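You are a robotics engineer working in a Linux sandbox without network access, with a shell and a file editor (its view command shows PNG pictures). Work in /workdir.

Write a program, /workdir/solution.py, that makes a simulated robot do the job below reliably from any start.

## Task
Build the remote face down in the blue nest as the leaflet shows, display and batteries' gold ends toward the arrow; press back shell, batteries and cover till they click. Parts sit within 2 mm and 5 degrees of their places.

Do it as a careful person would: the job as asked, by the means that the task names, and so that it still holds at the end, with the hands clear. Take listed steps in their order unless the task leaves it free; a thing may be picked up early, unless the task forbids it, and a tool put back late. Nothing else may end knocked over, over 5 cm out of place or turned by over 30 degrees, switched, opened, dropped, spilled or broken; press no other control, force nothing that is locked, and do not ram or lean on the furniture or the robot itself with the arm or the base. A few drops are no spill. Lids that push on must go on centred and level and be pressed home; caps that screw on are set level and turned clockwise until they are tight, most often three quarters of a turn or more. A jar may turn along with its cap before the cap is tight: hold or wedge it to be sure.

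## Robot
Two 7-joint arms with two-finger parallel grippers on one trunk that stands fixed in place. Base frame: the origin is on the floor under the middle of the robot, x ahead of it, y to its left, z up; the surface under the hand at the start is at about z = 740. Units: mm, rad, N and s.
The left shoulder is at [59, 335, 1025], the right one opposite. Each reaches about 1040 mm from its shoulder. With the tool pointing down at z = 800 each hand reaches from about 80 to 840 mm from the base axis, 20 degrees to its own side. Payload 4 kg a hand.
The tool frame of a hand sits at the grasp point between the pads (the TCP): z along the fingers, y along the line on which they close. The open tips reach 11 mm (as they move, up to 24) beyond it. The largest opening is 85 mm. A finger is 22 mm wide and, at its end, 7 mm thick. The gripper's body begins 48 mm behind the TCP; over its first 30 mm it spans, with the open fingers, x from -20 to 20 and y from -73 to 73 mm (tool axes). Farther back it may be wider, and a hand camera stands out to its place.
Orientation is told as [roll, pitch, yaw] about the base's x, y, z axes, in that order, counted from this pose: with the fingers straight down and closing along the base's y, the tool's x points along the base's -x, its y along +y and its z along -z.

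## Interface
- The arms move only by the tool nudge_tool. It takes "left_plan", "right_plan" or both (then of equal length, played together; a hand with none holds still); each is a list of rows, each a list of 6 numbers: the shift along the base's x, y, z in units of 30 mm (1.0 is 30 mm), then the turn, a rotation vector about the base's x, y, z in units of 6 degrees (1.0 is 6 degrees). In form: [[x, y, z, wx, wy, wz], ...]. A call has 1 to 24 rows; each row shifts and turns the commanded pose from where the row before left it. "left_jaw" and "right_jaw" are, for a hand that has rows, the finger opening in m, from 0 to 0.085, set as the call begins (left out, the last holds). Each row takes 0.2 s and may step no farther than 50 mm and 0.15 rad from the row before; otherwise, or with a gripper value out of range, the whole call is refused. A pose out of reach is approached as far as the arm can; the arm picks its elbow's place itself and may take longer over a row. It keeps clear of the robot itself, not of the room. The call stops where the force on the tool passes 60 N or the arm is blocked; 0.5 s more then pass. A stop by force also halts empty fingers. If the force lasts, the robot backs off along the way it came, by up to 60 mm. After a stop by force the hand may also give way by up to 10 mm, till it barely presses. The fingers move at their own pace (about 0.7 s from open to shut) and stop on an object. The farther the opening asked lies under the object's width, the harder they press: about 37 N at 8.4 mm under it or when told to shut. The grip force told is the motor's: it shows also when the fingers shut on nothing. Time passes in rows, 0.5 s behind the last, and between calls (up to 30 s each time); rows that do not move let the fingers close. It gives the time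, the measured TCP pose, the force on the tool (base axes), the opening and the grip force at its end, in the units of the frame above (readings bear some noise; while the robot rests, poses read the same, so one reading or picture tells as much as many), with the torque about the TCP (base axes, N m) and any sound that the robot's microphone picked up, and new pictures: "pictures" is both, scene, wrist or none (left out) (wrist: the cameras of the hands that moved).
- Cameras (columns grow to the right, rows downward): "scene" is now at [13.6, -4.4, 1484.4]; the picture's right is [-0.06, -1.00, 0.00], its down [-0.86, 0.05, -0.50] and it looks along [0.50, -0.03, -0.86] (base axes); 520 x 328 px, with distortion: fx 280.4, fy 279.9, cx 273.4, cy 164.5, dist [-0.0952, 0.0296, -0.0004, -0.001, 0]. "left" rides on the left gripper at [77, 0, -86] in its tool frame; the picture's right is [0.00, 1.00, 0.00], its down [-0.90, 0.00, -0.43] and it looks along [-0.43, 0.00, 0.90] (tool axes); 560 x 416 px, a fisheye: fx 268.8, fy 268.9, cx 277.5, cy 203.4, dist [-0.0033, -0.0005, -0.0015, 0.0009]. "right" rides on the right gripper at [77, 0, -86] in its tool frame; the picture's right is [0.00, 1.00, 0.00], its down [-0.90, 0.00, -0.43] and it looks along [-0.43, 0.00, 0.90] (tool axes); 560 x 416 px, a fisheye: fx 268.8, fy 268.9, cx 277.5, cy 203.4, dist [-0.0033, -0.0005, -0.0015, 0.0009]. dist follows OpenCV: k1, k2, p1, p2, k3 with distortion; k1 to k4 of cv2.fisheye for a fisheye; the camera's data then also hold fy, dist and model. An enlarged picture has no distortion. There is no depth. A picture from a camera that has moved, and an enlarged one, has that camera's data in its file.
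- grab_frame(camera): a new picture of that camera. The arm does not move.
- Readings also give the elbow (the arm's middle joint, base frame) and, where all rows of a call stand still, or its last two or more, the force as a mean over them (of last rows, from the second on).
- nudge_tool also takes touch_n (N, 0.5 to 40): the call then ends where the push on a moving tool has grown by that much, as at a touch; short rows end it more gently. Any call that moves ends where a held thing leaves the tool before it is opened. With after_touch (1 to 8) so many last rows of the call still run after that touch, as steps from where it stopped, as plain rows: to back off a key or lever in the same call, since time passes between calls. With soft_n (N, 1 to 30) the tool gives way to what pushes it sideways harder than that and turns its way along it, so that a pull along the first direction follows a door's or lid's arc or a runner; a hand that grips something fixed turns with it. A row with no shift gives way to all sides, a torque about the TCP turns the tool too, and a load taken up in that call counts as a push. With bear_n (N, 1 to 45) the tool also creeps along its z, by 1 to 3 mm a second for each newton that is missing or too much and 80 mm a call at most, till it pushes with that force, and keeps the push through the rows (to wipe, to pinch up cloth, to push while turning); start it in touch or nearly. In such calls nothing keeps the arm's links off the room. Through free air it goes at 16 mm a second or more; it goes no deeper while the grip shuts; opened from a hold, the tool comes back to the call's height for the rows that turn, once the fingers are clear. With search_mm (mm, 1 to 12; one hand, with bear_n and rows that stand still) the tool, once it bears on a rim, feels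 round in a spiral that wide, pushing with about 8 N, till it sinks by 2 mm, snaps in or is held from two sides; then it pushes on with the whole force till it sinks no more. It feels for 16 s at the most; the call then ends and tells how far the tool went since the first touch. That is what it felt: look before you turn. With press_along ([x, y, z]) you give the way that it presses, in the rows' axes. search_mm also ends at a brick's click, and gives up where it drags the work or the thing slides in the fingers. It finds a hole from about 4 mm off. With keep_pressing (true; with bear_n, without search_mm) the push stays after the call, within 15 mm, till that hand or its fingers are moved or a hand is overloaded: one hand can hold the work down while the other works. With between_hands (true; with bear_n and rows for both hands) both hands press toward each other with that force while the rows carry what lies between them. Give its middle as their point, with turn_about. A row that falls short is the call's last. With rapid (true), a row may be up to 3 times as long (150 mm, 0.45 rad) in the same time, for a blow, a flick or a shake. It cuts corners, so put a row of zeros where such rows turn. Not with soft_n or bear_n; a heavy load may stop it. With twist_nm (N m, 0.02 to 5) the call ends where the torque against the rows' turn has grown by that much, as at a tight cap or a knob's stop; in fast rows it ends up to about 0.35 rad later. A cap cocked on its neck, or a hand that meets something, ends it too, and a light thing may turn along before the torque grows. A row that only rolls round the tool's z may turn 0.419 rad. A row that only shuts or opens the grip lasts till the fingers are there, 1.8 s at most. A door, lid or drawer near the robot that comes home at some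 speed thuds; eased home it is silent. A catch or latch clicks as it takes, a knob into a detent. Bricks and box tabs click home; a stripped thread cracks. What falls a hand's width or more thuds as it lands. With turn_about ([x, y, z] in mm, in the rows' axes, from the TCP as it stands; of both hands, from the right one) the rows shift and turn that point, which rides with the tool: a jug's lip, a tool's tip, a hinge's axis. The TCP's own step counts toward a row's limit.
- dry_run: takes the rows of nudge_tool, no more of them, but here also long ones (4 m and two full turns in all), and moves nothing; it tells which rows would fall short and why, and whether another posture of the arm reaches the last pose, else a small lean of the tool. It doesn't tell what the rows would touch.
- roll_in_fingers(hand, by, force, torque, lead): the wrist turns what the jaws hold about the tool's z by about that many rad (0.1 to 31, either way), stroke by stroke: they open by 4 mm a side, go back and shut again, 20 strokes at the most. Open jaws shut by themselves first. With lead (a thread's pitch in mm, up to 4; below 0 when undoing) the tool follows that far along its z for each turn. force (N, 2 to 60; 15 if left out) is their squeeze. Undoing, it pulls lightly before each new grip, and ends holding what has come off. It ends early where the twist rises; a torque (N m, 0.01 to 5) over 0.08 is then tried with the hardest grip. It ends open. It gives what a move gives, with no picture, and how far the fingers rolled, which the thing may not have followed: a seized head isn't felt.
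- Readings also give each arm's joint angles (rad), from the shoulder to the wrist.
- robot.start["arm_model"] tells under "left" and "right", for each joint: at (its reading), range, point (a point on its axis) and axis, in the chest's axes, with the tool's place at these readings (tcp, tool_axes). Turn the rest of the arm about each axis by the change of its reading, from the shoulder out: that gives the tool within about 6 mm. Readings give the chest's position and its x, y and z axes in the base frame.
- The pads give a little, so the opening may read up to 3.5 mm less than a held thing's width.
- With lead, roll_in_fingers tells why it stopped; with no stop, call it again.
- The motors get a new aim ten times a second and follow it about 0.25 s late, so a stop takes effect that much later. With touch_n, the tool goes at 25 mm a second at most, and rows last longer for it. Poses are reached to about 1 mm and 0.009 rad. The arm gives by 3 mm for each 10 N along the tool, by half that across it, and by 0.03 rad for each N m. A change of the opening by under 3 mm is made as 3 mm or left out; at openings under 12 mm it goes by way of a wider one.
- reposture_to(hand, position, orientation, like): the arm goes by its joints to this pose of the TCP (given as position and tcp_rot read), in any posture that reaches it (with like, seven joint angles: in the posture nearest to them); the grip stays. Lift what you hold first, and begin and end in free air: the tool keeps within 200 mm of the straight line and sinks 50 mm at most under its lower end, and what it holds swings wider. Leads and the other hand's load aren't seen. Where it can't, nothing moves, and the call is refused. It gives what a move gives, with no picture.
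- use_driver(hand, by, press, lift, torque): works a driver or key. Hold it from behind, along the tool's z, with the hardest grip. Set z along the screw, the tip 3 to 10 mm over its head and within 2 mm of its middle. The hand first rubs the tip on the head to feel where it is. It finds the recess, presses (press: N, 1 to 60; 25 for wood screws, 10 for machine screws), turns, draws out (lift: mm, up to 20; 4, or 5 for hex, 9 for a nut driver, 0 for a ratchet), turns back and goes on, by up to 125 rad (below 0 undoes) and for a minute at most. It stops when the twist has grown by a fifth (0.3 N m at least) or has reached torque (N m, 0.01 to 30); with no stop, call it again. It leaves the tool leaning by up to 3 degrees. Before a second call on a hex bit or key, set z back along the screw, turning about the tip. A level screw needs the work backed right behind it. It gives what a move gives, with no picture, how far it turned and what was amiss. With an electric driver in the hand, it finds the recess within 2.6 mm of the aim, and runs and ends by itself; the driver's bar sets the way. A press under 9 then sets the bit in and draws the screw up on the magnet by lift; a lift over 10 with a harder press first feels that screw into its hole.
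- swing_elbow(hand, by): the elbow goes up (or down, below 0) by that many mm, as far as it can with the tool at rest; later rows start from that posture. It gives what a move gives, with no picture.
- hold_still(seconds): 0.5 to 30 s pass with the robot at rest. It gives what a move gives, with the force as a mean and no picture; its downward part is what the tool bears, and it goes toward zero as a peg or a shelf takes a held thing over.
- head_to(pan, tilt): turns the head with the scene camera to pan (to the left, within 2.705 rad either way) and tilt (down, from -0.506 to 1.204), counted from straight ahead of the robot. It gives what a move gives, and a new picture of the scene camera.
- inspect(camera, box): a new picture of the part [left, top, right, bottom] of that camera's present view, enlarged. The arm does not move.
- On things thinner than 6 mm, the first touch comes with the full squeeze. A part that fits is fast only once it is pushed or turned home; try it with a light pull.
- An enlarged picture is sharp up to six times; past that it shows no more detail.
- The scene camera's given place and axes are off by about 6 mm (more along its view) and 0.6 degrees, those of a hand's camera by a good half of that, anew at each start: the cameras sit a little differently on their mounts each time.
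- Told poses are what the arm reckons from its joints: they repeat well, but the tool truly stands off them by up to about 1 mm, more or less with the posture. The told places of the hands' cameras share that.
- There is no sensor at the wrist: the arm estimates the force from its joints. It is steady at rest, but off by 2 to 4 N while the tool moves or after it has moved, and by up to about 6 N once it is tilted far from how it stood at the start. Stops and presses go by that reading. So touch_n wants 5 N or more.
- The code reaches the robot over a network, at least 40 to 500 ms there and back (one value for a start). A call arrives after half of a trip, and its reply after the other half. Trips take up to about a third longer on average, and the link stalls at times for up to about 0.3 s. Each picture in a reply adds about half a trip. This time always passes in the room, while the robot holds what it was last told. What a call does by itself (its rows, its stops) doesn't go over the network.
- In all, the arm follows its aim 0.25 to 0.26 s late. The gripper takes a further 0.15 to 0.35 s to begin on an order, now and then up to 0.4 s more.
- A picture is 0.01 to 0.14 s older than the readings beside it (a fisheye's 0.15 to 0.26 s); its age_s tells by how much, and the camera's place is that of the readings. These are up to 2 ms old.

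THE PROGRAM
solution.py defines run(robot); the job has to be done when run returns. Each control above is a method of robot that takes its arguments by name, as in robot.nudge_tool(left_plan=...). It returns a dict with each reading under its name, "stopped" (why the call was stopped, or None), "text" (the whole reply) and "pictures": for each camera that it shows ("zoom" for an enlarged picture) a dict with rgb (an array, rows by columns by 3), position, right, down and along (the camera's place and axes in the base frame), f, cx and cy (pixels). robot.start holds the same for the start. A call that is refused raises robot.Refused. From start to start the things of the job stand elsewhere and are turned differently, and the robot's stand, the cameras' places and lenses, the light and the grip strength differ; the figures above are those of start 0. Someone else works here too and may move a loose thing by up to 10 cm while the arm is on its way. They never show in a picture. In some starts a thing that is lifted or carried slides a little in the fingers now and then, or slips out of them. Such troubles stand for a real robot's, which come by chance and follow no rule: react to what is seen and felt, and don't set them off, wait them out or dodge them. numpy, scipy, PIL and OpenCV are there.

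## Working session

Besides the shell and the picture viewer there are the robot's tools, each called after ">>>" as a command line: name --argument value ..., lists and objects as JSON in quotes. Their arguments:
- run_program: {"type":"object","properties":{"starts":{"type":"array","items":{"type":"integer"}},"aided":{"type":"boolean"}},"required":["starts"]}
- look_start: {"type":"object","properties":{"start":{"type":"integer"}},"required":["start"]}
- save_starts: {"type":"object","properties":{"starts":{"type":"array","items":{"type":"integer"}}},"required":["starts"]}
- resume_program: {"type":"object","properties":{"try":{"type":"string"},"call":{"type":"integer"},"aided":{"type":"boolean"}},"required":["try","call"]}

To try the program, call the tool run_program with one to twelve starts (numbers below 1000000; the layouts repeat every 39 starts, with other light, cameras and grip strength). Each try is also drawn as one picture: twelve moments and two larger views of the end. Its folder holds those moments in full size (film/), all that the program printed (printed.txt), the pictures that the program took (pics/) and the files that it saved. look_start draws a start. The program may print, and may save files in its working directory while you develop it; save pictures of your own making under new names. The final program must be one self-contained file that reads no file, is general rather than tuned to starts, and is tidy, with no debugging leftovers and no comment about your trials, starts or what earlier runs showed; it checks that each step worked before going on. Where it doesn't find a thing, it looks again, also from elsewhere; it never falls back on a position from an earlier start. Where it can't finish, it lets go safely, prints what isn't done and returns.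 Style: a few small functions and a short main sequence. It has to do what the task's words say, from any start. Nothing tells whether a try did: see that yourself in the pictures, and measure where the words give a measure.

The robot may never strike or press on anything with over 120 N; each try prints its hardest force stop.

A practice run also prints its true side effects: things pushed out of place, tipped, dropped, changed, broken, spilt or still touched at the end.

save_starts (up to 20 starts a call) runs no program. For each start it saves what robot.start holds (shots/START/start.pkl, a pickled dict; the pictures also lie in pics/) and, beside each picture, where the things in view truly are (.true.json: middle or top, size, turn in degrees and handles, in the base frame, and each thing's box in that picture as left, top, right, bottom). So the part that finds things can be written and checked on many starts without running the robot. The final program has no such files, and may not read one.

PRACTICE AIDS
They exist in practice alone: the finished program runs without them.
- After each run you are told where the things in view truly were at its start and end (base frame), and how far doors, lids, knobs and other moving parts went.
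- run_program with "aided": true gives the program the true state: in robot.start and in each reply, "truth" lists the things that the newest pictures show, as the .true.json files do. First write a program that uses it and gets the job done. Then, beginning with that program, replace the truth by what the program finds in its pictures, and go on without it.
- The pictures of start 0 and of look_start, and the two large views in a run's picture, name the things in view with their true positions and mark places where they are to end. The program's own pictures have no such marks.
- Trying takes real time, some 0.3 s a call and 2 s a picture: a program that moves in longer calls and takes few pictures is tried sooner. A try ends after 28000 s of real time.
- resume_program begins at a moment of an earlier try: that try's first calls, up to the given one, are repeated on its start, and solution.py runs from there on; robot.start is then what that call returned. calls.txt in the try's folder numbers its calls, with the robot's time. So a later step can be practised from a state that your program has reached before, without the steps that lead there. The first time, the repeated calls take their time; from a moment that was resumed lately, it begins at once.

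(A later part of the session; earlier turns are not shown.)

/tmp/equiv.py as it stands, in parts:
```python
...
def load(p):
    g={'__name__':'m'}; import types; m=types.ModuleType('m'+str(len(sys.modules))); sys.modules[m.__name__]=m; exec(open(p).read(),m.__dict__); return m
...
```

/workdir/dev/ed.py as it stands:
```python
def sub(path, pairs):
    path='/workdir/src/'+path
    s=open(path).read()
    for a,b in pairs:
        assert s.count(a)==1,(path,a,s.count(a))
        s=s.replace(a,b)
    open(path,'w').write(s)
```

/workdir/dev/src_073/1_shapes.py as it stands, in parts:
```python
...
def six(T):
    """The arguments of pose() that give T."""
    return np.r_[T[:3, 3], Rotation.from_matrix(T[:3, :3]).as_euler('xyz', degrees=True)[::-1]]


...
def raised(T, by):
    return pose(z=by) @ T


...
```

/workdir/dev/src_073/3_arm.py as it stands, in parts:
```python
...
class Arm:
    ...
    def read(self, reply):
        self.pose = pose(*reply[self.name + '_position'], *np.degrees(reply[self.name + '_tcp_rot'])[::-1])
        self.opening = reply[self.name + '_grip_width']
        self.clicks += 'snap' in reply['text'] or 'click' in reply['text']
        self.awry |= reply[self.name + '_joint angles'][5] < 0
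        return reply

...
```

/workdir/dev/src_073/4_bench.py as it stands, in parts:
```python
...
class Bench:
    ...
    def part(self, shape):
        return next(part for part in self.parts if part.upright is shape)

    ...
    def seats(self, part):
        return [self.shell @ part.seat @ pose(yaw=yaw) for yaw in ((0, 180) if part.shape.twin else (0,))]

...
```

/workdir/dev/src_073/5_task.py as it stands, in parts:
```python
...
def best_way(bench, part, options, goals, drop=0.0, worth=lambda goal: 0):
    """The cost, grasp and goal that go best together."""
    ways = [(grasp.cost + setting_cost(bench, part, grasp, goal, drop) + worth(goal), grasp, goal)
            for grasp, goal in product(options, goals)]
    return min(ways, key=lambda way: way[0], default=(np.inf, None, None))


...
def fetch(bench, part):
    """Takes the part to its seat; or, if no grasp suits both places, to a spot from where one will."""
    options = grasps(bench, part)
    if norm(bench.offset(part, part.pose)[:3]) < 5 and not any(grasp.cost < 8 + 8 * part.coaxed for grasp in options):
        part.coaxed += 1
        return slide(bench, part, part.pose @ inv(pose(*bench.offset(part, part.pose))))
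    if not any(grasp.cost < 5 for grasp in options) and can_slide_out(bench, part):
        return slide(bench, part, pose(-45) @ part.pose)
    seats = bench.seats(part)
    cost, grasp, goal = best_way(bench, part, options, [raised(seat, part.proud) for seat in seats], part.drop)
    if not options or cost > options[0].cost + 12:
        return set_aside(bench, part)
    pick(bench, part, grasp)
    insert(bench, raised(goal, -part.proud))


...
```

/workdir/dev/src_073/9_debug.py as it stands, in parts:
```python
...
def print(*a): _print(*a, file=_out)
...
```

```bash
cd /workdir && ls shots | wc -l && python - <<'E'
import json,glob,collections
res=collections.defaultdict(dict)
for f in glob.glob('shots/*/pics/*.true.json'):
    s=int(f.split('/')[1]); d=json.load(open(f))
    items=d if isinstance(d,list) else d.get('things',d)
    for t in items:
        if isinstance(t,dict) and t.get('name') in ('infrared window','battery cover'): res[t['name']][s%39]=t.get('turn',t.get('turned', t))
for k,v in res.items(): print(k,sorted(v.items()))
E
grep -n "twin" src/*.py; sed -n '/^COVER/,/^NEST/p' src/1_shapes.py | head -40
```

```text
39
infrared window [(0, {'name': 'infrared window', 'centre': [676.0, -205.0, 749.0], 'size': [18.0, 4.0, 11.0], 'yaw': -86.0, 'tilt': 0, 'foot_top_z': [744.0, 755.0], 'box': [76, 229, 84, 233]}), (1, {'name': 'infrared window', 'centre': [640.0, -235.0, 749.0], 'size': [18.0, 4.0, 11.0], 'yaw': -99.0, 'tilt': 0, 'foot_top_z': [744.0, 755.0], 'box': [90, 240, 99, 246]}), (2, {'name': 'infrared window', 'centre': [697.0, -254.0, 749.0], 'size': [18.0, 4.0, 11.0], 'yaw': -82.0, 'tilt': 0, 'foot_top_z': [744.0, 755.0], 'box': [63, 245, 72, 251]}), (3, {'name': 'infrared window', 'centre': [609.0, -139.0, 749.0], 'size': [18.0, 4.0, 11.0], 'yaw':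 -92.0, 'tilt': 0, 'foot_top_z': [744.0, 755.0]}), (4, {'name': 'infrared window', 'centre': [639.0, -223.0, 749.0], 'size': [18.0, 4.0, 11.0], 'yaw': -82.0, 'tilt': 0, 'foot_top_z': [744.0, 755.0]}), (5, {'name': 'infrared window', 'centre': [699.0, -357.0, 749.0], 'size': [18.0, 4.0, 11.0], 'yaw': -94.0, 'tilt': 0, 'foot_top_z': [744.0, 755.0], 'box': [72, 247, 80, 252]}), (6, {'name': 'infrared window', 'centre': [678.0, -255.0, 749.0], 'size': [18.0, 4.0, 11.0], 'yaw': -73.0, 'tilt': 0, 'foot_top_z': [744.0, 755.0], 'box': [64, 230, 72, 236]}), (7, {'name': 'infrared window', 'centre': [691.0, -240.0, 749.0], 'size': [18.0, 4.0, 11.0], 'yaw': -60.0, 'tilt': 0, 'foot_top_z': [744.0, 755.0]}), (8, {'name': 'infrared window', 'centre': [624.0, -214.0, 749.0], 'size': [18.0, 4.0, 11.0], 'yaw': -104.0, 'tilt': 0, 'foot_top_z': [744.0, 755.0], 'box': [66, 206, 76, 213]}), (9, {'name': 'infrared window', 'centre': [628.0, -250.0, 749.0], 'size': [18.0, 4.0, 11.0], 'yaw': -121.0, 'tilt': 0, 'foot_top_z': [744.0, 755.0], 'box': [41, 217, 50, 225]}), (10, {'name': 'infrared window', 'centre': [691.0, -213.0, 749.0], 'size': [18.0, 4.0, 11.0], 'yaw': -99.0, 'tilt': 0, 'foot_top_z': [744.0, 755.0], 'box': [69, 246, 79, 253]}), (11, {'name': 'infrared window', 'centre': [640.0, -240.0, 749.0], 'size': [18.0, 4.0, 11.0], 'yaw': -87.0, 'tilt': 0, 'foot_top_z': [744.0, 755.0], 'box': [45, 227, 54, 233]}), (12, {'name': 'infrared window', 'centre': [631.0, -245.0, 749.0], 'size': [18.0, 4.0, 11.0], 'yaw': -117.0, 'tilt': 0, 'foot_top_z': [744.0, 755.0], 'box': [87, 232, 96, 239]}), (13, {'name': 'infrared window', 'centre': [626.0, -193.0, 749.0], 'size': [18.0, 4.0, 11.0], 'yaw': -105.0, 'tilt': 0, 'foot_top_z': [744.0, 755.0], 'box': [66, 218, 76, 224]}), (14, {'name': 'infrared window',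 'centre': [721.0, -141.0, 749.0], 'size': [18.0, 4.0, 11.0], 'yaw': -86.0, 'tilt': 0, 'foot_top_z': [744.0, 755.0], 'box': [48, 247, 56, 253]}), (15, {'name': 'infrared window', 'centre': [699.0, -263.0, 749.0], 'size': [18.0, 4.0, 11.0], 'yaw': -123.0, 'tilt': 0, 'foot_top_z': [744.0, 755.0], 'box': [89, 261, 98, 269]}), (16, {'name': 'infrared window', 'centre': [622.0, -153.0, 749.0], 'size': [18.0, 4.0, 11.0], 'yaw': -98.0, 'tilt': 0, 'foot_top_z': [744.0, 755.0], 'box': [74, 214, 84, 219]}), (17, {'name': 'infrared window', 'centre': [652.0, -319.0, 749.0], 'size': [18.0, 4.0, 11.0], 'yaw': -108.0, 'tilt': 0, 'foot_top_z': [744.0, 755.0], 'box': [81, 234, 89, 241]}), (18, {'name': 'infrared window', 'centre': [692.0, -159.0, 749.0], 'size': [18.0, 4.0, 11.0], 'yaw': -102.0, 'tilt': 0, 'foot_top_z': [744.0, 755.0], 'box': [40, 233, 48, 239]}), (19, {'name': 'infrared window', 'centre': [698.0, -265.0, 749.0], 'size': [18.0, 4.0, 11.0], 'yaw': -85.0, 'tilt': 0, 'foot_top_z': [744.0, 755.0], 'box': [60, 236, 69, 242]}), (20, {'name': 'infrared window', 'centre': [683.0, -101.0, 749.0], 'size': [18.0, 4.0, 11.0], 'yaw': -70.0, 'tilt': 0, 'foot_top_z': [744.0, 755.0], 'box': [104, 243, 114, 251]}), (21, {'name': 'infrared window', 'centre': [620.0, -236.0, 749.0], 'size': [18.0, 4.0, 11.0], 'yaw': -81.0, 'tilt': 0, 'foot_top_z': [744.0, 755.0], 'box': [61, 203, 70, 209]}), (23, {'name': 'infrared window', 'centre': [605.0, -290.0, 749.0], 'size': [18.0, 4.0, 11.0], 'yaw': -66.0, 'tilt': 0, 'foot_top_z': [744.0, 755.0]}), (24, {'name': 'infrared window', 'centre': [694.0, -178.0, 749.0], 'size': [18.0, 4.0, 11.0], 'yaw': -78.0, 'tilt': 0, 'foot_top_z': [744.0, 755.0]}), (25, {'name': 'infrared window', 'centre': [710.0, -272.0, 746.0], 'size': [18.0, 4.0, 11.0], 'yaw': -94.0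, 'tilt': 90, 'foot_top_z': [744.0, 748.0], 'box': [55, 246, 62, 253]}), (26, {'name': 'infrared window', 'centre': [630.0, -98.0, 749.0], 'size': [18.0, 4.0, 11.0], 'yaw': -78.0, 'tilt': 0, 'foot_top_z': [744.0, 755.0], 'box': [109, 210, 119, 216]}), (27, {'name': 'infrared window', 'centre': [614.0, -98.0, 749.0], 'size': [18.0, 4.0, 11.0], 'yaw': -82.0, 'tilt': 0, 'foot_top_z': [744.0, 755.0], 'box': [30, 222, 38, 228]}), (28, {'name': 'infrared window', 'centre': [688.0, -264.0, 749.0], 'size': [18.0, 4.0, 11.0], 'yaw': -101.0, 'tilt': 0, 'foot_top_z': [744.0, 755.0], 'box': [92, 255, 101, 261]}), (29, {'name': 'infrared window', 'centre': [638.0, -48.0, 749.0], 'size': [18.0, 4.0, 11.0], 'yaw': -89.0, 'tilt': 0, 'foot_top_z': [744.0, 755.0], 'box': [100, 240, 111, 246]}), (30, {'name': 'infrared window', 'centre': [624.0, -225.0, 749.0], 'size': [18.0, 4.0, 11.0], 'yaw': -109.0, 'tilt': 0, 'foot_top_z': [744.0, 755.0], 'box': [84, 232, 92, 239]}), (31, {'name': 'infrared window', 'centre': [638.0, -249.0, 749.0], 'size': [18.0, 4.0, 11.0], 'yaw': -68.0, 'tilt': 0, 'foot_top_z': [744.0, 755.0], 'box': [68, 210, 76, 216]}), (32, {'name': 'infrared window', 'centre': [625.0, -73.0, 749.0], 'size': [18.0, 4.0, 11.0], 'yaw': -99.0, 'tilt': 0, 'foot_top_z': [744.0, 755.0], 'box': [101, 219, 110, 225]}), (33, {'name': 'infrared window', 'centre': [693.0, -69.0, 749.0], 'size': [18.0, 4.0, 11.0], 'yaw': -62.0, 'tilt': 0, 'foot_top_z': [744.0, 755.0], 'box': [69, 231, 78, 240]}), (34, {'name': 'infrared window', 'centre': [709.0, -127.0, 749.0], 'size': [18.0, 4.0, 11.0], 'yaw': -62.0, 'tilt': 0, 'foot_top_z': [744.0, 755.0], 'box': [94, 259, 104, 269]}), (35, {'name': 'infrared window', 'centre': [569.0, -99.0, 749.0], 'size': [18.0, 4.0, 11.0], 'yaw': -96.0, 'tilt': 0, 'foot_top_z':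 [744.0, 755.0], 'box': [90, 188, 100, 193]}), (36, {'name': 'infrared window', 'centre': [650.0, -232.0, 749.0], 'size': [18.0, 4.0, 11.0], 'yaw': -106.0, 'tilt': 0, 'foot_top_z': [744.0, 755.0], 'box': [52, 227, 61, 233]}), (37, {'name': 'infrared window', 'centre': [671.0, -117.0, 749.0], 'size': [18.0, 4.0, 11.0], 'yaw': -86.0, 'tilt': 0, 'foot_top_z': [744.0, 755.0], 'box': [79, 246, 87, 252]}), (38, {'name': 'infrared window', 'centre': [645.0, -236.0, 749.0], 'size': [18.0, 4.0, 11.0], 'yaw': -105.0, 'tilt': 0, 'foot_top_z': [744.0, 755.0], 'box': [105, 235, 113, 241]})]
battery cover [(0, {'name': 'battery cover', 'centre': [702.0, -355.0, 743.0], 'size': [50.0, 63.0, 6.0], 'yaw': 117.0, 'tilt': 0, 'foot_top_z': [740.0, 746.0], 'box': [34, 222, 57, 250]}), (1, {'name': 'battery cover', 'centre': [743.0, -228.0, 746.0], 'size': [50.0, 63.0, 6.0], 'yaw': -15.0, 'tilt': 4, 'foot_top_z': [740.0, 751.0], 'box': [98, 267, 125, 289]}), (2, {'name': 'battery cover', 'centre': [475.0, -338.0, 743.0], 'size': [50.0, 63.0, 6.0], 'yaw': -136.0, 'tilt': 0, 'foot_top_z': [740.0, 746.0], 'box': [7, 126, 30, 168]}), (3, {'name': 'battery cover', 'centre': [524.0, -273.0, 743.0], 'size': [50.0, 63.0, 6.0], 'yaw': 173.0, 'tilt': 0, 'foot_top_z': [740.0, 746.0], 'box': [30, 158, 54, 185]}), (4, {'name': 'battery cover', 'centre': [501.0, -231.0, 743.0], 'size': [50.0, 63.0, 6.0], 'yaw': 7.0, 'tilt': 0, 'foot_top_z': [740.0, 746.0], 'box': [63, 169, 91, 196]}), (5, {'name': 'battery cover', 'centre': [706.0, -278.0, 752.0], 'size': [50.0, 63.0, 6.0], 'yaw': 46.0, 'tilt': 8, 'foot_top_z': [744.0, 761.0], 'box': [86, 239, 113, 270]}), (6, {'name': 'battery cover', 'centre': [686.0, -135.0, 747.0], 'size': [50.0, 63.0, 6.0], 'yaw': -112.0, 'tilt': 0, 'foot_top_z': [744.0, 750.0], 'box':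 [98, 221, 122, 255]}), (7, {'name': 'battery cover', 'centre': [460.0, 72.0, 743.0], 'size': [50.0, 63.0, 6.0], 'yaw': 9.0, 'tilt': 0, 'foot_top_z': [740.0, 746.0], 'box': [136, 111, 180, 151]}), (8, {'name': 'battery cover', 'centre': [787.0, -265.0, 743.0], 'size': [50.0, 63.0, 6.0], 'yaw': 73.0, 'tilt': 0, 'foot_top_z': [740.0, 746.0], 'box': [71, 256, 92, 284]}), (9, {'name': 'battery cover', 'centre': [717.0, -103.0, 746.0], 'size': [50.0, 63.0, 6.0], 'yaw': 40.0, 'tilt': 5, 'foot_top_z': [740.0, 751.0], 'box': [96, 246, 131, 280]}), (10, {'name': 'battery cover', 'centre': [697.0, -134.0, 753.0], 'size': [50.0, 63.0, 6.0], 'yaw': -179.0, 'tilt': 8, 'foot_top_z': [744.0, 761.0], 'box': [86, 242, 121, 271]}), (11, {'name': 'battery cover', 'centre': [642.0, 57.0, 755.0], 'size': [50.0, 63.0, 6.0], 'yaw': -29.0, 'tilt': 0, 'foot_top_z': [752.0, 758.0], 'box': [152, 219, 196, 261]}), (12, {'name': 'battery cover', 'centre': [379.0, -200.0, 743.0], 'size': [50.0, 63.0, 6.0], 'yaw': -86.0, 'tilt': 0, 'foot_top_z': [740.0, 746.0], 'box': [66, 100, 99, 140]}), (13, {'name': 'battery cover', 'centre': [678.0, -368.0, 743.0], 'size': [50.0, 63.0, 6.0], 'yaw': -127.0, 'tilt': 0, 'foot_top_z': [740.0, 746.0], 'box': [23, 222, 42, 254]}), (14, {'name': 'battery cover', 'centre': [729.0, 162.0, 753.0], 'size': [50.0, 63.0, 6.0], 'yaw': 51.0, 'tilt': 5, 'foot_top_z': [746.0, 760.0], 'box': [149, 248, 166, 265]}), (15, {'name': 'battery cover', 'centre': [506.0, -211.0, 743.0], 'size': [50.0, 63.0, 6.0], 'yaw': -129.0, 'tilt': 0, 'foot_top_z': [740.0, 746.0], 'box': [74, 166, 101, 205]}), (16, {'name': 'battery cover', 'centre': [439.0, -244.0, 743.0], 'size': [50.0, 63.0, 6.0], 'yaw': -109.0, 'tilt': 0, 'foot_top_z': [740.0, 746.0], 'box': [20, 108, 46, 151]}), (17, {'name': 'battery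 cover', 'centre': [735.0, -357.0, 745.0], 'size': [50.0, 63.0, 6.0], 'yaw': -19.0, 'tilt': 5, 'foot_top_z': [740.0, 751.0], 'box': [74, 252, 97, 275]}), (18, {'name': 'battery cover', 'centre': [583.0, 15.0, 746.0], 'size': [50.0, 63.0, 6.0], 'yaw': -176.0, 'tilt': 4, 'foot_top_z': [740.0, 752.0], 'box': [68, 169, 102, 201]}), (19, {'name': 'battery cover', 'centre': [725.0, -109.0, 747.0], 'size': [50.0, 63.0, 6.0], 'yaw': -118.0, 'tilt': 0, 'foot_top_z': [744.0, 750.0], 'box': [110, 237, 139, 272]}), (20, {'name': 'battery cover', 'centre': [600.0, -239.0, 745.0], 'size': [50.0, 63.0, 6.0], 'yaw': -53.0, 'tilt': 3, 'foot_top_z': [740.0, 751.0], 'box': [41, 190, 66, 225]}), (21, {'name': 'battery cover', 'centre': [482.0, -271.0, 743.0], 'size': [50.0, 63.0, 6.0], 'yaw': -168.0, 'tilt': 0, 'foot_top_z': [740.0, 746.0], 'box': [26, 119, 58, 157]}), (22, {'name': 'battery cover', 'centre': [894.0, -144.0, 743.0], 'size': [50.0, 63.0, 6.0], 'yaw': -172.0, 'tilt': 0, 'foot_top_z': [740.0, 746.0], 'box': [106, 297, 126, 310]}), (23, {'name': 'battery cover', 'centre': [610.0, -12.0, 755.0], 'size': [50.0, 63.0, 6.0], 'yaw': -154.0, 'tilt': 6, 'foot_top_z': [748.0, 762.0], 'box': [190, 220, 237, 259]}), (24, {'name': 'battery cover', 'centre': [672.0, 115.0, 755.0], 'size': [50.0, 63.0, 6.0], 'yaw': -24.0, 'tilt': 0, 'foot_top_z': [752.0, 758.0], 'box': [156, 241, 192, 270]}), (25, {'name': 'battery cover', 'centre': [492.0, -64.0, 743.0], 'size': [50.0, 63.0, 6.0], 'yaw': -52.0, 'tilt': 0, 'foot_top_z': [740.0, 746.0], 'box': [86, 109, 133, 165]}), (26, {'name': 'battery cover', 'centre': [730.0, -257.0, 743.0], 'size': [50.0, 63.0, 6.0], 'yaw': 26.0, 'tilt': 0, 'foot_top_z': [740.0, 746.0], 'box': [63, 235, 89, 263]}), (27, {'name': 'battery cover', 'centre': [694.0, 186.0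, 754.0], 'size': [50.0, 63.0, 6.0], 'yaw': 179.0, 'tilt': 2, 'foot_top_z': [750.0, 759.0], 'box': [136, 259, 159, 284]}), (28, {'name': 'battery cover', 'centre': [568.0, -350.0, 745.0], 'size': [50.0, 63.0, 6.0], 'yaw': -71.0, 'tilt': 4, 'foot_top_z': [740.0, 751.0], 'box': [44, 193, 67, 225]}), (29, {'name': 'battery cover', 'centre': [786.0, -201.0, 746.0], 'size': [50.0, 63.0, 6.0], 'yaw': 121.0, 'tilt': 4, 'foot_top_z': [740.0, 752.0], 'box': [64, 278, 93, 303]}), (30, {'name': 'battery cover', 'centre': [503.0, -163.0, 745.0], 'size': [50.0, 63.0, 6.0], 'yaw': 24.0, 'tilt': 4, 'foot_top_z': [740.0, 751.0], 'box': [80, 164, 112, 200]}), (31, {'name': 'battery cover', 'centre': [737.0, -33.0, 748.0], 'size': [50.0, 63.0, 6.0], 'yaw': -11.0, 'tilt': 12, 'foot_top_z': [740.0, 757.0], 'box': [160, 248, 195, 275]}), (32, {'name': 'battery cover', 'centre': [478.0, -118.0, 743.0], 'size': [50.0, 63.0, 6.0], 'yaw': -105.0, 'tilt': 0, 'foot_top_z': [740.0, 746.0], 'box': [65, 138, 89, 175]}), (33, {'name': 'battery cover', 'centre': [546.0, 67.0, 743.0], 'size': [50.0, 63.0, 6.0], 'yaw': 111.0, 'tilt': 0, 'foot_top_z': [740.0, 746.0], 'box': [89, 128, 132, 180]}), (34, {'name': 'battery cover', 'centre': [474.0, -185.0, 743.0], 'size': [50.0, 63.0, 6.0], 'yaw': -87.0, 'tilt': 0, 'foot_top_z': [740.0, 746.0], 'box': [30, 122, 63, 166]}), (35, {'name': 'battery cover', 'centre': [708.0, -258.0, 743.0], 'size': [50.0, 63.0, 6.0], 'yaw': 21.0, 'tilt': 0, 'foot_top_z': [740.0, 746.0], 'box': [54, 230, 78, 256]}), (36, {'name': 'battery cover', 'centre': [451.0, 21.0, 743.0], 'size': [50.0, 63.0, 6.0], 'yaw': 87.0, 'tilt': 0, 'foot_top_z': [740.0, 746.0], 'box': [118, 89, 161, 139]}), (37, {'name': 'battery cover', 'centre': [694.0, 106.0, 751.0], 'size': [50.0, 63.0, 6.0], 'yaw':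 66.0, 'tilt': 13, 'foot_top_z': [740.0, 763.0]}), (38, {'name': 'battery cover', 'centre': [417.0, -150.0, 743.0], 'size': [50.0, 63.0, 6.0], 'yaw': 124.0, 'tilt': 0, 'foot_top_z': [740.0, 746.0], 'box': [100, 105, 141, 152]})]
src/1_shapes.py:178:    twin: it looks and fits the same after half a turn. rolls: it is a cylinder about x, with its origin on the axis."""
src/1_shapes.py:189:    twin: bool = False
src/1_shapes.py:219:    across(38, [0]) + endwise(44, [0]), (0.2, 1), least=0.55, twin=True)
src/1_shapes.py:225:    across(18, [0]), (5.5, 7.5), sway=1.5, twin=True)
src/1_shapes.py:228:    [(2.5, 0, 0, 18), (-2.5, 0, 180, 18)] + endwise(11, [0]), (0.2, 0.8), sway=1.5, twin=True)
src/1_shapes.py:245:    across(50.1, (0, -10, 10, -18, 18)) + endwise(62.6, (0, -12, 12)), (0.5, 2.3), hollow=4, least=0.7, twin=True)
src/2_vision.py:248:        yaws = np.arange(0, 180 if shape.twin else 360, np.clip(250 / max(shape.size[:2]), 4, 10))
src/4_bench.py:59:        return [self.shell @ part.seat @ pose(yaw=yaw) for yaw in ((0, 180) if part.shape.twin else (0,))]
COVER = Shape(
    (31.3, 25.05, 6.2), rect(-31.3, 31.3, -25.05, 25.05, 0, 5.6, LIGHT, 6, 2),
    {'white': spots((-25, -8, 8, 25), (-19, 0, 19), 6.2),
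     'other': spots((-38, 38), (-15, 0, 15), 3) + spots((-20, 0, 20), (-32, 32), 3)},
    across(50.1, (0, -10, 10, -18, 18)) + endwise(62.6, (0, -12, 12)), (0.5, 2.3), hollow=4, least=0.7, twin=True)

# How a part may lie after a fall, and by how much it is then swung to be put right.
FALLEN = {WINDOW: FALLEN_WINDOW, DISPLAY: UPTURNED_DISPLAY}
SWING = {FALLEN_WINDOW: 83, UPTURNED_DISPLAY: 105}

# In their seats these parts look different, as their outlines run close to their neighbours'.
IN_PLACE = {
    DISPLAY: replace(DISPLAY, edges=display_edges(DARK, LIGHT), bob=2, sway=3),
    WINDOW: replace(WINDOW, edges=rect(-1.9, 1.9, -8.9, 8.9, 11, 11, ANY, 1, 0.8), bob=0.3),
    BOARD: replace(BOARD, edges=component_edges(1)),
    COVER: replace(COVER, edges=rect(-31.3, 31.3, -25.05, 25.05, 5.6, 5.6, LIGHT, 6, 2),
                   colours={}, bob=1, sway=1, least=0.42)}

# What is fixed round the nest, in its frame: table, trays, screw tabs, battery cradles, rests, bin and walls.
FIXTURES = np.array(
    [*NEST.boxes, (-900, 900, -900, 900, -12)]
    + both_sides((-94.6, 94.6, 100.7, 331, -8), (-11, 11, 45, 67, -7), (-11, 11, 79, 101, -7), (-11, 11, 329, 353, -7))
    + [(-54, -42, y + side - 1.2, y + side + 1.2, 4.7) for y in (-215.7, -290.7) for side in (-6.9, 6.9)]
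    + [(-65.5, 65.5, 111, 159, 0), (-80, -20, 197, 233, 0), (33, 67, 202, 228, 0), (-55, 55, 281, 307, 0),
       (24.5, 75.5, -240, -190, 0), (44, 56, -298.5, -285.5, 0), (155, 400, 380, 560, 125)]
    + both_sides((-900, 900, 612, 900, 900)))
```

```bash
cd /workdir && python - <<'E'
exec(open('dev/ed.py').read())
sub('5_task.py',[("""    seats = bench.seats(part)
    cost, grasp, goal = best_way(bench, part, options, [raised(seat, part.proud) for seat in seats], part.drop)
""","""    cost, grasp, goal = best_way(bench, part, options, [raised(seat, part.proud) for seat in bench.seats(part)],
                                 part.drop, lambda goal: part.shape.twin * abs(six(inv(part.pose) @ goal)[3]) / 90)
""")])
E
./build.sh debug; awk 'length>120' src/[1-5]*.py
```

```text
1740 solution.py
```

>>> run_program --starts '[239,240,241,242,243,244,245]'

```text
start 239: the program ran to its end; ended at 732 s after 379 calls; force stops 0; side effects: none; picture: runs/075_start239/film.png
truly, at the start (base frame, mm): front shell middle [631.0, 332.0, 744.0], turned 82.0 degrees; rubber keypad middle [686.0, -88.0, 755.0], turned -143.0 degrees; display middle [725.0, 125.0, 754.0], turned -90.0 degrees; circuit board middle [625.0, 150.0, 757.0], turned -121.0 degrees; infrared window middle [700.0, -356.0, 749.0], turned -94.0 degrees; back shell middle [489.0, -69.0, 749.0], turned 24.0 degrees; small battery middle [627.0, -306.0, 757.0], turned -90.0 degrees; small battery middle [627.0, -381.0, 757.0], turned -90.0 degrees; battery cover middle [706.0, -277.0, 752.0], turned 46.0 degrees
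truly, at the end (base frame, mm): front shell middle [675.0, -89.0, 756.0], turned -90.0 degrees; rubber keypad middle [663.0, -89.0, 754.0], turned -90.0 degrees; display middle [721.0, -90.0, 755.0], turned -89.0 degrees; circuit board middle [675.0, -90.0, 763.0], turned -90.0 degrees; infrared window middle [748.0, -89.0, 759.0], turned -90.0 degrees; back shell middle [675.0, -89.0, 765.0], turned -90.0 degrees; small battery middle [629.0, -101.0, 766.0], turned -90.0 degrees; small battery middle [629.0, -77.0, 766.0], turned -91.0 degrees; battery cover middle [630.0, -89.0, 770.0], turned 90.0 degrees
The remote is built.

start 240: the program ran to its end; ended at 671 s after 375 calls; force stops 0; side effects: none; picture: runs/075_start240/film.png
truly, at the start (base frame, mm): front shell middle [667.0, 78.0, 756.0], turned -9.0 degrees; rubber keypad middle [769.0, 420.0, 743.0], turned -71.0 degrees; display middle [726.0, 223.0, 754.0], turned -102.0 degrees; circuit board middle [464.0, 195.0, 746.0], turned -2.0 degrees; infrared window middle [678.0, -255.0, 749.0], turned -73.0 degrees; back shell middle [506.0, -17.0, 749.0], turned 141.0 degrees; small battery middle [627.0, -206.0, 757.0], turned -90.0 degrees; small battery middle [627.0, -281.0, 757.0], turned -90.0 degrees; battery cover middle [686.0, -135.0, 747.0], turned -112.0 degrees
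truly, at the end (base frame, mm): front shell middle [675.0, 10.0, 756.0], turned -90.0 degrees; display middle [721.0, 10.0, 755.0], turned -90.0 degrees; circuit board middle [674.0, 10.0, 763.0], turned -90.0 degrees; back shell middle [675.0, 10.0, 765.0], turned -90.0 degrees; small battery middle [629.0, -1.0, 766.0], turned -90.0 degrees; small battery middle [629.0, 23.0, 766.0], turned -91.0 degrees; battery cover middle [630.0, 10.0, 770.0], turned -90.0 degrees
The remote is built.

start 241: the program ran to its end; ended at 1878 s after 565 calls; force stops 0; side effects: none; picture: runs/075_start241/film.png
truly, at the start (base frame, mm): front shell middle [657.0, 246.0, 756.0], turned 174.0 degrees; rubber keypad middle [639.0, -13.0, 747.0], turned -95.0 degrees; display middle [675.0, 275.0, 754.0], turned -90.0 degrees; circuit board middle [688.0, 465.0, 746.0], turned 60.0 degrees; infrared window middle [691.0, -239.0, 749.0], turned -60.0 degrees; back shell middle [410.0, -185.0, 749.0], turned 173.0 degrees; small battery middle [577.0, -156.0, 757.0], turned -90.0 degrees; small battery middle [577.0, -231.0, 757.0], turned -90.0 degrees; battery cover middle [460.0, 72.0, 743.0], turned 9.0 degrees; leaflet middle [884.0, -67.0, 873.0], turned -103.0 degrees
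truly, at the end (base frame, mm): front shell middle [625.0, 61.0, 756.0], turned -90.0 degrees; rubber keypad middle [612.0, 61.0, 754.0], turned -90.0 degrees; display middle [670.0, 61.0, 755.0], turned -90.0 degrees; circuit board middle [688.0, 465.0, 746.0], turned 60.0 degrees; infrared window middle [659.0, -228.0, 746.0], turned -173.0 degrees; back shell middle [410.0, -185.0, 749.0], turned 173.0 degrees; small battery middle [577.0, -156.0, 757.0], turned -90.0 degrees; small battery middle [577.0, -231.0, 757.0], turned -90.0 degrees; battery cover middle [460.0, -35.0, 743.0], turned -90.0 degrees
solution.py:1107: UserWarning: Gimbal lock detected. Setting third angle to zero since it is not possible to uniquely determine all angles.
  cost += sum(6 * np.exp(-norm(six(inv(hand) @ tried)) / 20) for tried in part.failed)
Not in place: infrared window, circuit board, back shell, fi

start 242: the program ran to its end; ended at 947 s after 452 calls; force stops 0; side effects: none; picture: runs/075_start242/film.png
truly, at the start (base frame, mm): front shell middle [625.0, 195.0, 756.0], turned -90.0 degrees; rubber keypad middle [412.0, 161.0, 743.0], turned -94.0 degrees; display middle [675.0, 276.0, 757.0], turned -90.0 degrees; circuit board middle [642.0, 306.0, 755.0], turned 90.0 degrees; infrared window middle [624.0, -214.0, 749.0], turned -104.0 degrees; back shell middle [568.0, -58.0, 753.0], turned 79.0 degrees; small battery middle [577.0, -156.0, 757.0], turned -90.0 degrees; small battery middle [577.0, -231.0, 757.0], turned -90.0 degrees; battery cover middle [787.0, -265.0, 743.0], turned 73.0 degrees; leaflet middle [879.0, 190.0, 873.0], turned -100.0 degrees
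truly, at the end (base frame, mm): front shell middle [625.0, 61.0, 756.0], turned -90.0 degrees; rubber keypad middle [613.0, 61.0, 754.0], turned -90.0 degrees; display middle [671.0, 61.0, 755.0], turned -90.0 degrees; circuit board middle [625.0, 61.0, 763.0], turned -90.0 degrees; infrared window middle [698.0, 61.0, 759.0], turned -90.0 degrees; back shell middle [625.0, 61.0, 765.0], turned -90.0 degrees; small battery middle [579.0, 73.0, 766.0], turned -90.0 degrees; small battery middle [579.0, 49.0, 766.0], turned -89.0 degrees; battery cover middle [580.0, 61.0, 770.0], turned 90.0 degrees
The remote is built.

start 243: the program ran to its end; ended at 665 s after 357 calls; force stops 0; side effects: none; picture: runs/075_start243/film.png
truly, at the start (base frame, mm): front shell middle [655.0, 141.0, 756.0], turned -105.0 degrees; rubber keypad middle [582.0, 422.0, 743.0], turned 83.0 degrees; display middle [650.0, 220.0, 752.0], turned -88.0 degrees; circuit board middle [730.0, 272.0, 750.0], turned -88.0 degrees; infrared window middle [628.0, -250.0, 749.0], turned -121.0 degrees; back shell middle [463.0, -120.0, 751.0], turned 64.0 degrees; small battery middle [577.0, -206.0, 757.0], turned -90.0 degrees; small battery middle [577.0, -281.0, 757.0], turned -90.0 degrees; battery cover middle [717.0, -103.0, 746.0], turned 40.0 degrees
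truly, at the end (base frame, mm): front shell middle [625.0, 10.0, 756.0], turned -90.0 degrees; rubber keypad middle [613.0, 10.0, 754.0], turned -90.0 degrees; display middle [670.0, 10.0, 755.0], turned -90.0 degrees; circuit board middle [624.0, 10.0, 763.0], turned -90.0 degrees; infrared window middle [698.0, 10.0, 759.0], turned -91.0 degrees; back shell middle [625.0, 10.0, 765.0], turned -90.0 degrees; small battery middle [579.0, -2.0, 766.0], turned -90.0 degrees; small battery middle [579.0, 22.0, 766.0], turned -90.0 degrees; battery cover middle [580.0, 10.0, 770.0], turned 90.0 degrees
The remote is built.

start 244: the program ran to its end; ended at 747 s after 349 calls; force stops 0; side effects: none; picture: runs/075_start244/film.png
truly, at the start (base frame, mm): front shell middle [741.0, 147.0, 756.0], turned 167.0 degrees; rubber keypad middle [523.0, 0.0, 743.0], turned -172.0 degrees; display middle [725.0, 275.0, 754.0], turned -90.0 degrees; circuit board middle [640.0, 328.0, 758.0], turned 21.0 degrees; infrared window middle [691.0, -214.0, 749.0], turned -99.0 degrees; back shell middle [710.0, -23.0, 754.0], turned 84.0 degrees; small battery middle [627.0, -156.0, 757.0], turned -90.0 degrees; small battery middle [627.0, -231.0, 757.0], turned -90.0 degrees; battery cover middle [697.0, -134.0, 753.0], turned -179.0 degrees
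truly, at the end (base frame, mm): front shell middle [675.0, 60.0, 756.0], turned -90.0 degrees; rubber keypad middle [662.0, 60.0, 754.0], turned -90.0 degrees; display middle [721.0, 60.0, 755.0], turned -90.0 degrees; circuit board middle [674.0, 60.0, 763.0], turned -90.0 degrees; infrared window middle [747.0, 61.0, 759.0], turned -90.0 degrees; back shell middle [675.0, 60.0, 765.0], turned -90.0 degrees; small battery middle [629.0, 48.0, 766.0], turned -91.0 degrees; small battery middle [629.0, 72.0, 766.0], turned -90.0 degrees; battery cover middle [630.0, 60.0, 770.0], turned 90.0 degrees
The remote is built.

start 245: the program ran to its end; ended at 1081 s after 451 calls; force stops 0; side effects: none; picture: runs/075_start245/film.png
truly, at the start (base frame, mm): front shell middle [422.0, 65.0, 744.0], turned -56.0 degrees; rubber keypad middle [534.0, 260.0, 750.0], turned -180.0 degrees; display middle [675.0, 275.0, 754.0], turned -90.0 degrees; circuit board middle [668.0, 296.0, 759.0], turned 39.0 degrees; infrared window middle [640.0, -240.0, 749.0], turned -87.0 degrees; back shell middle [538.0, -74.0, 753.0], turned 67.0 degrees; small battery middle [577.0, -156.0, 757.0], turned -90.0 degrees; small battery middle [577.0, -231.0, 757.0], turned -90.0 degrees; battery cover middle [642.0, 57.0, 755.0], turned -29.0 degrees; leaflet middle [891.0, 58.0, 873.0], turned -99.0 degrees
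truly, at the end (base frame, mm): front shell middle [625.0, 60.0, 756.0], turned -90.0 degrees; rubber keypad middle [612.0, 60.0, 754.0], turned -90.0 degrees; display middle [670.0, 61.0, 755.0], turned -90.0 degrees; circuit board middle [624.0, 60.0, 763.0], turned -90.0 degrees; infrared window middle [698.0, 61.0, 759.0], turned -90.0 degrees; back shell middle [625.0, 60.0, 765.0], turned -90.0 degrees; small battery middle [579.0, 48.0, 766.0], turned -90.0 degrees; small battery middle [579.0, 72.0, 766.0], turned -90.0 degrees; battery cover middle [580.0, 60.0, 770.0], turned -89.0 degrees
The remote is built.
```

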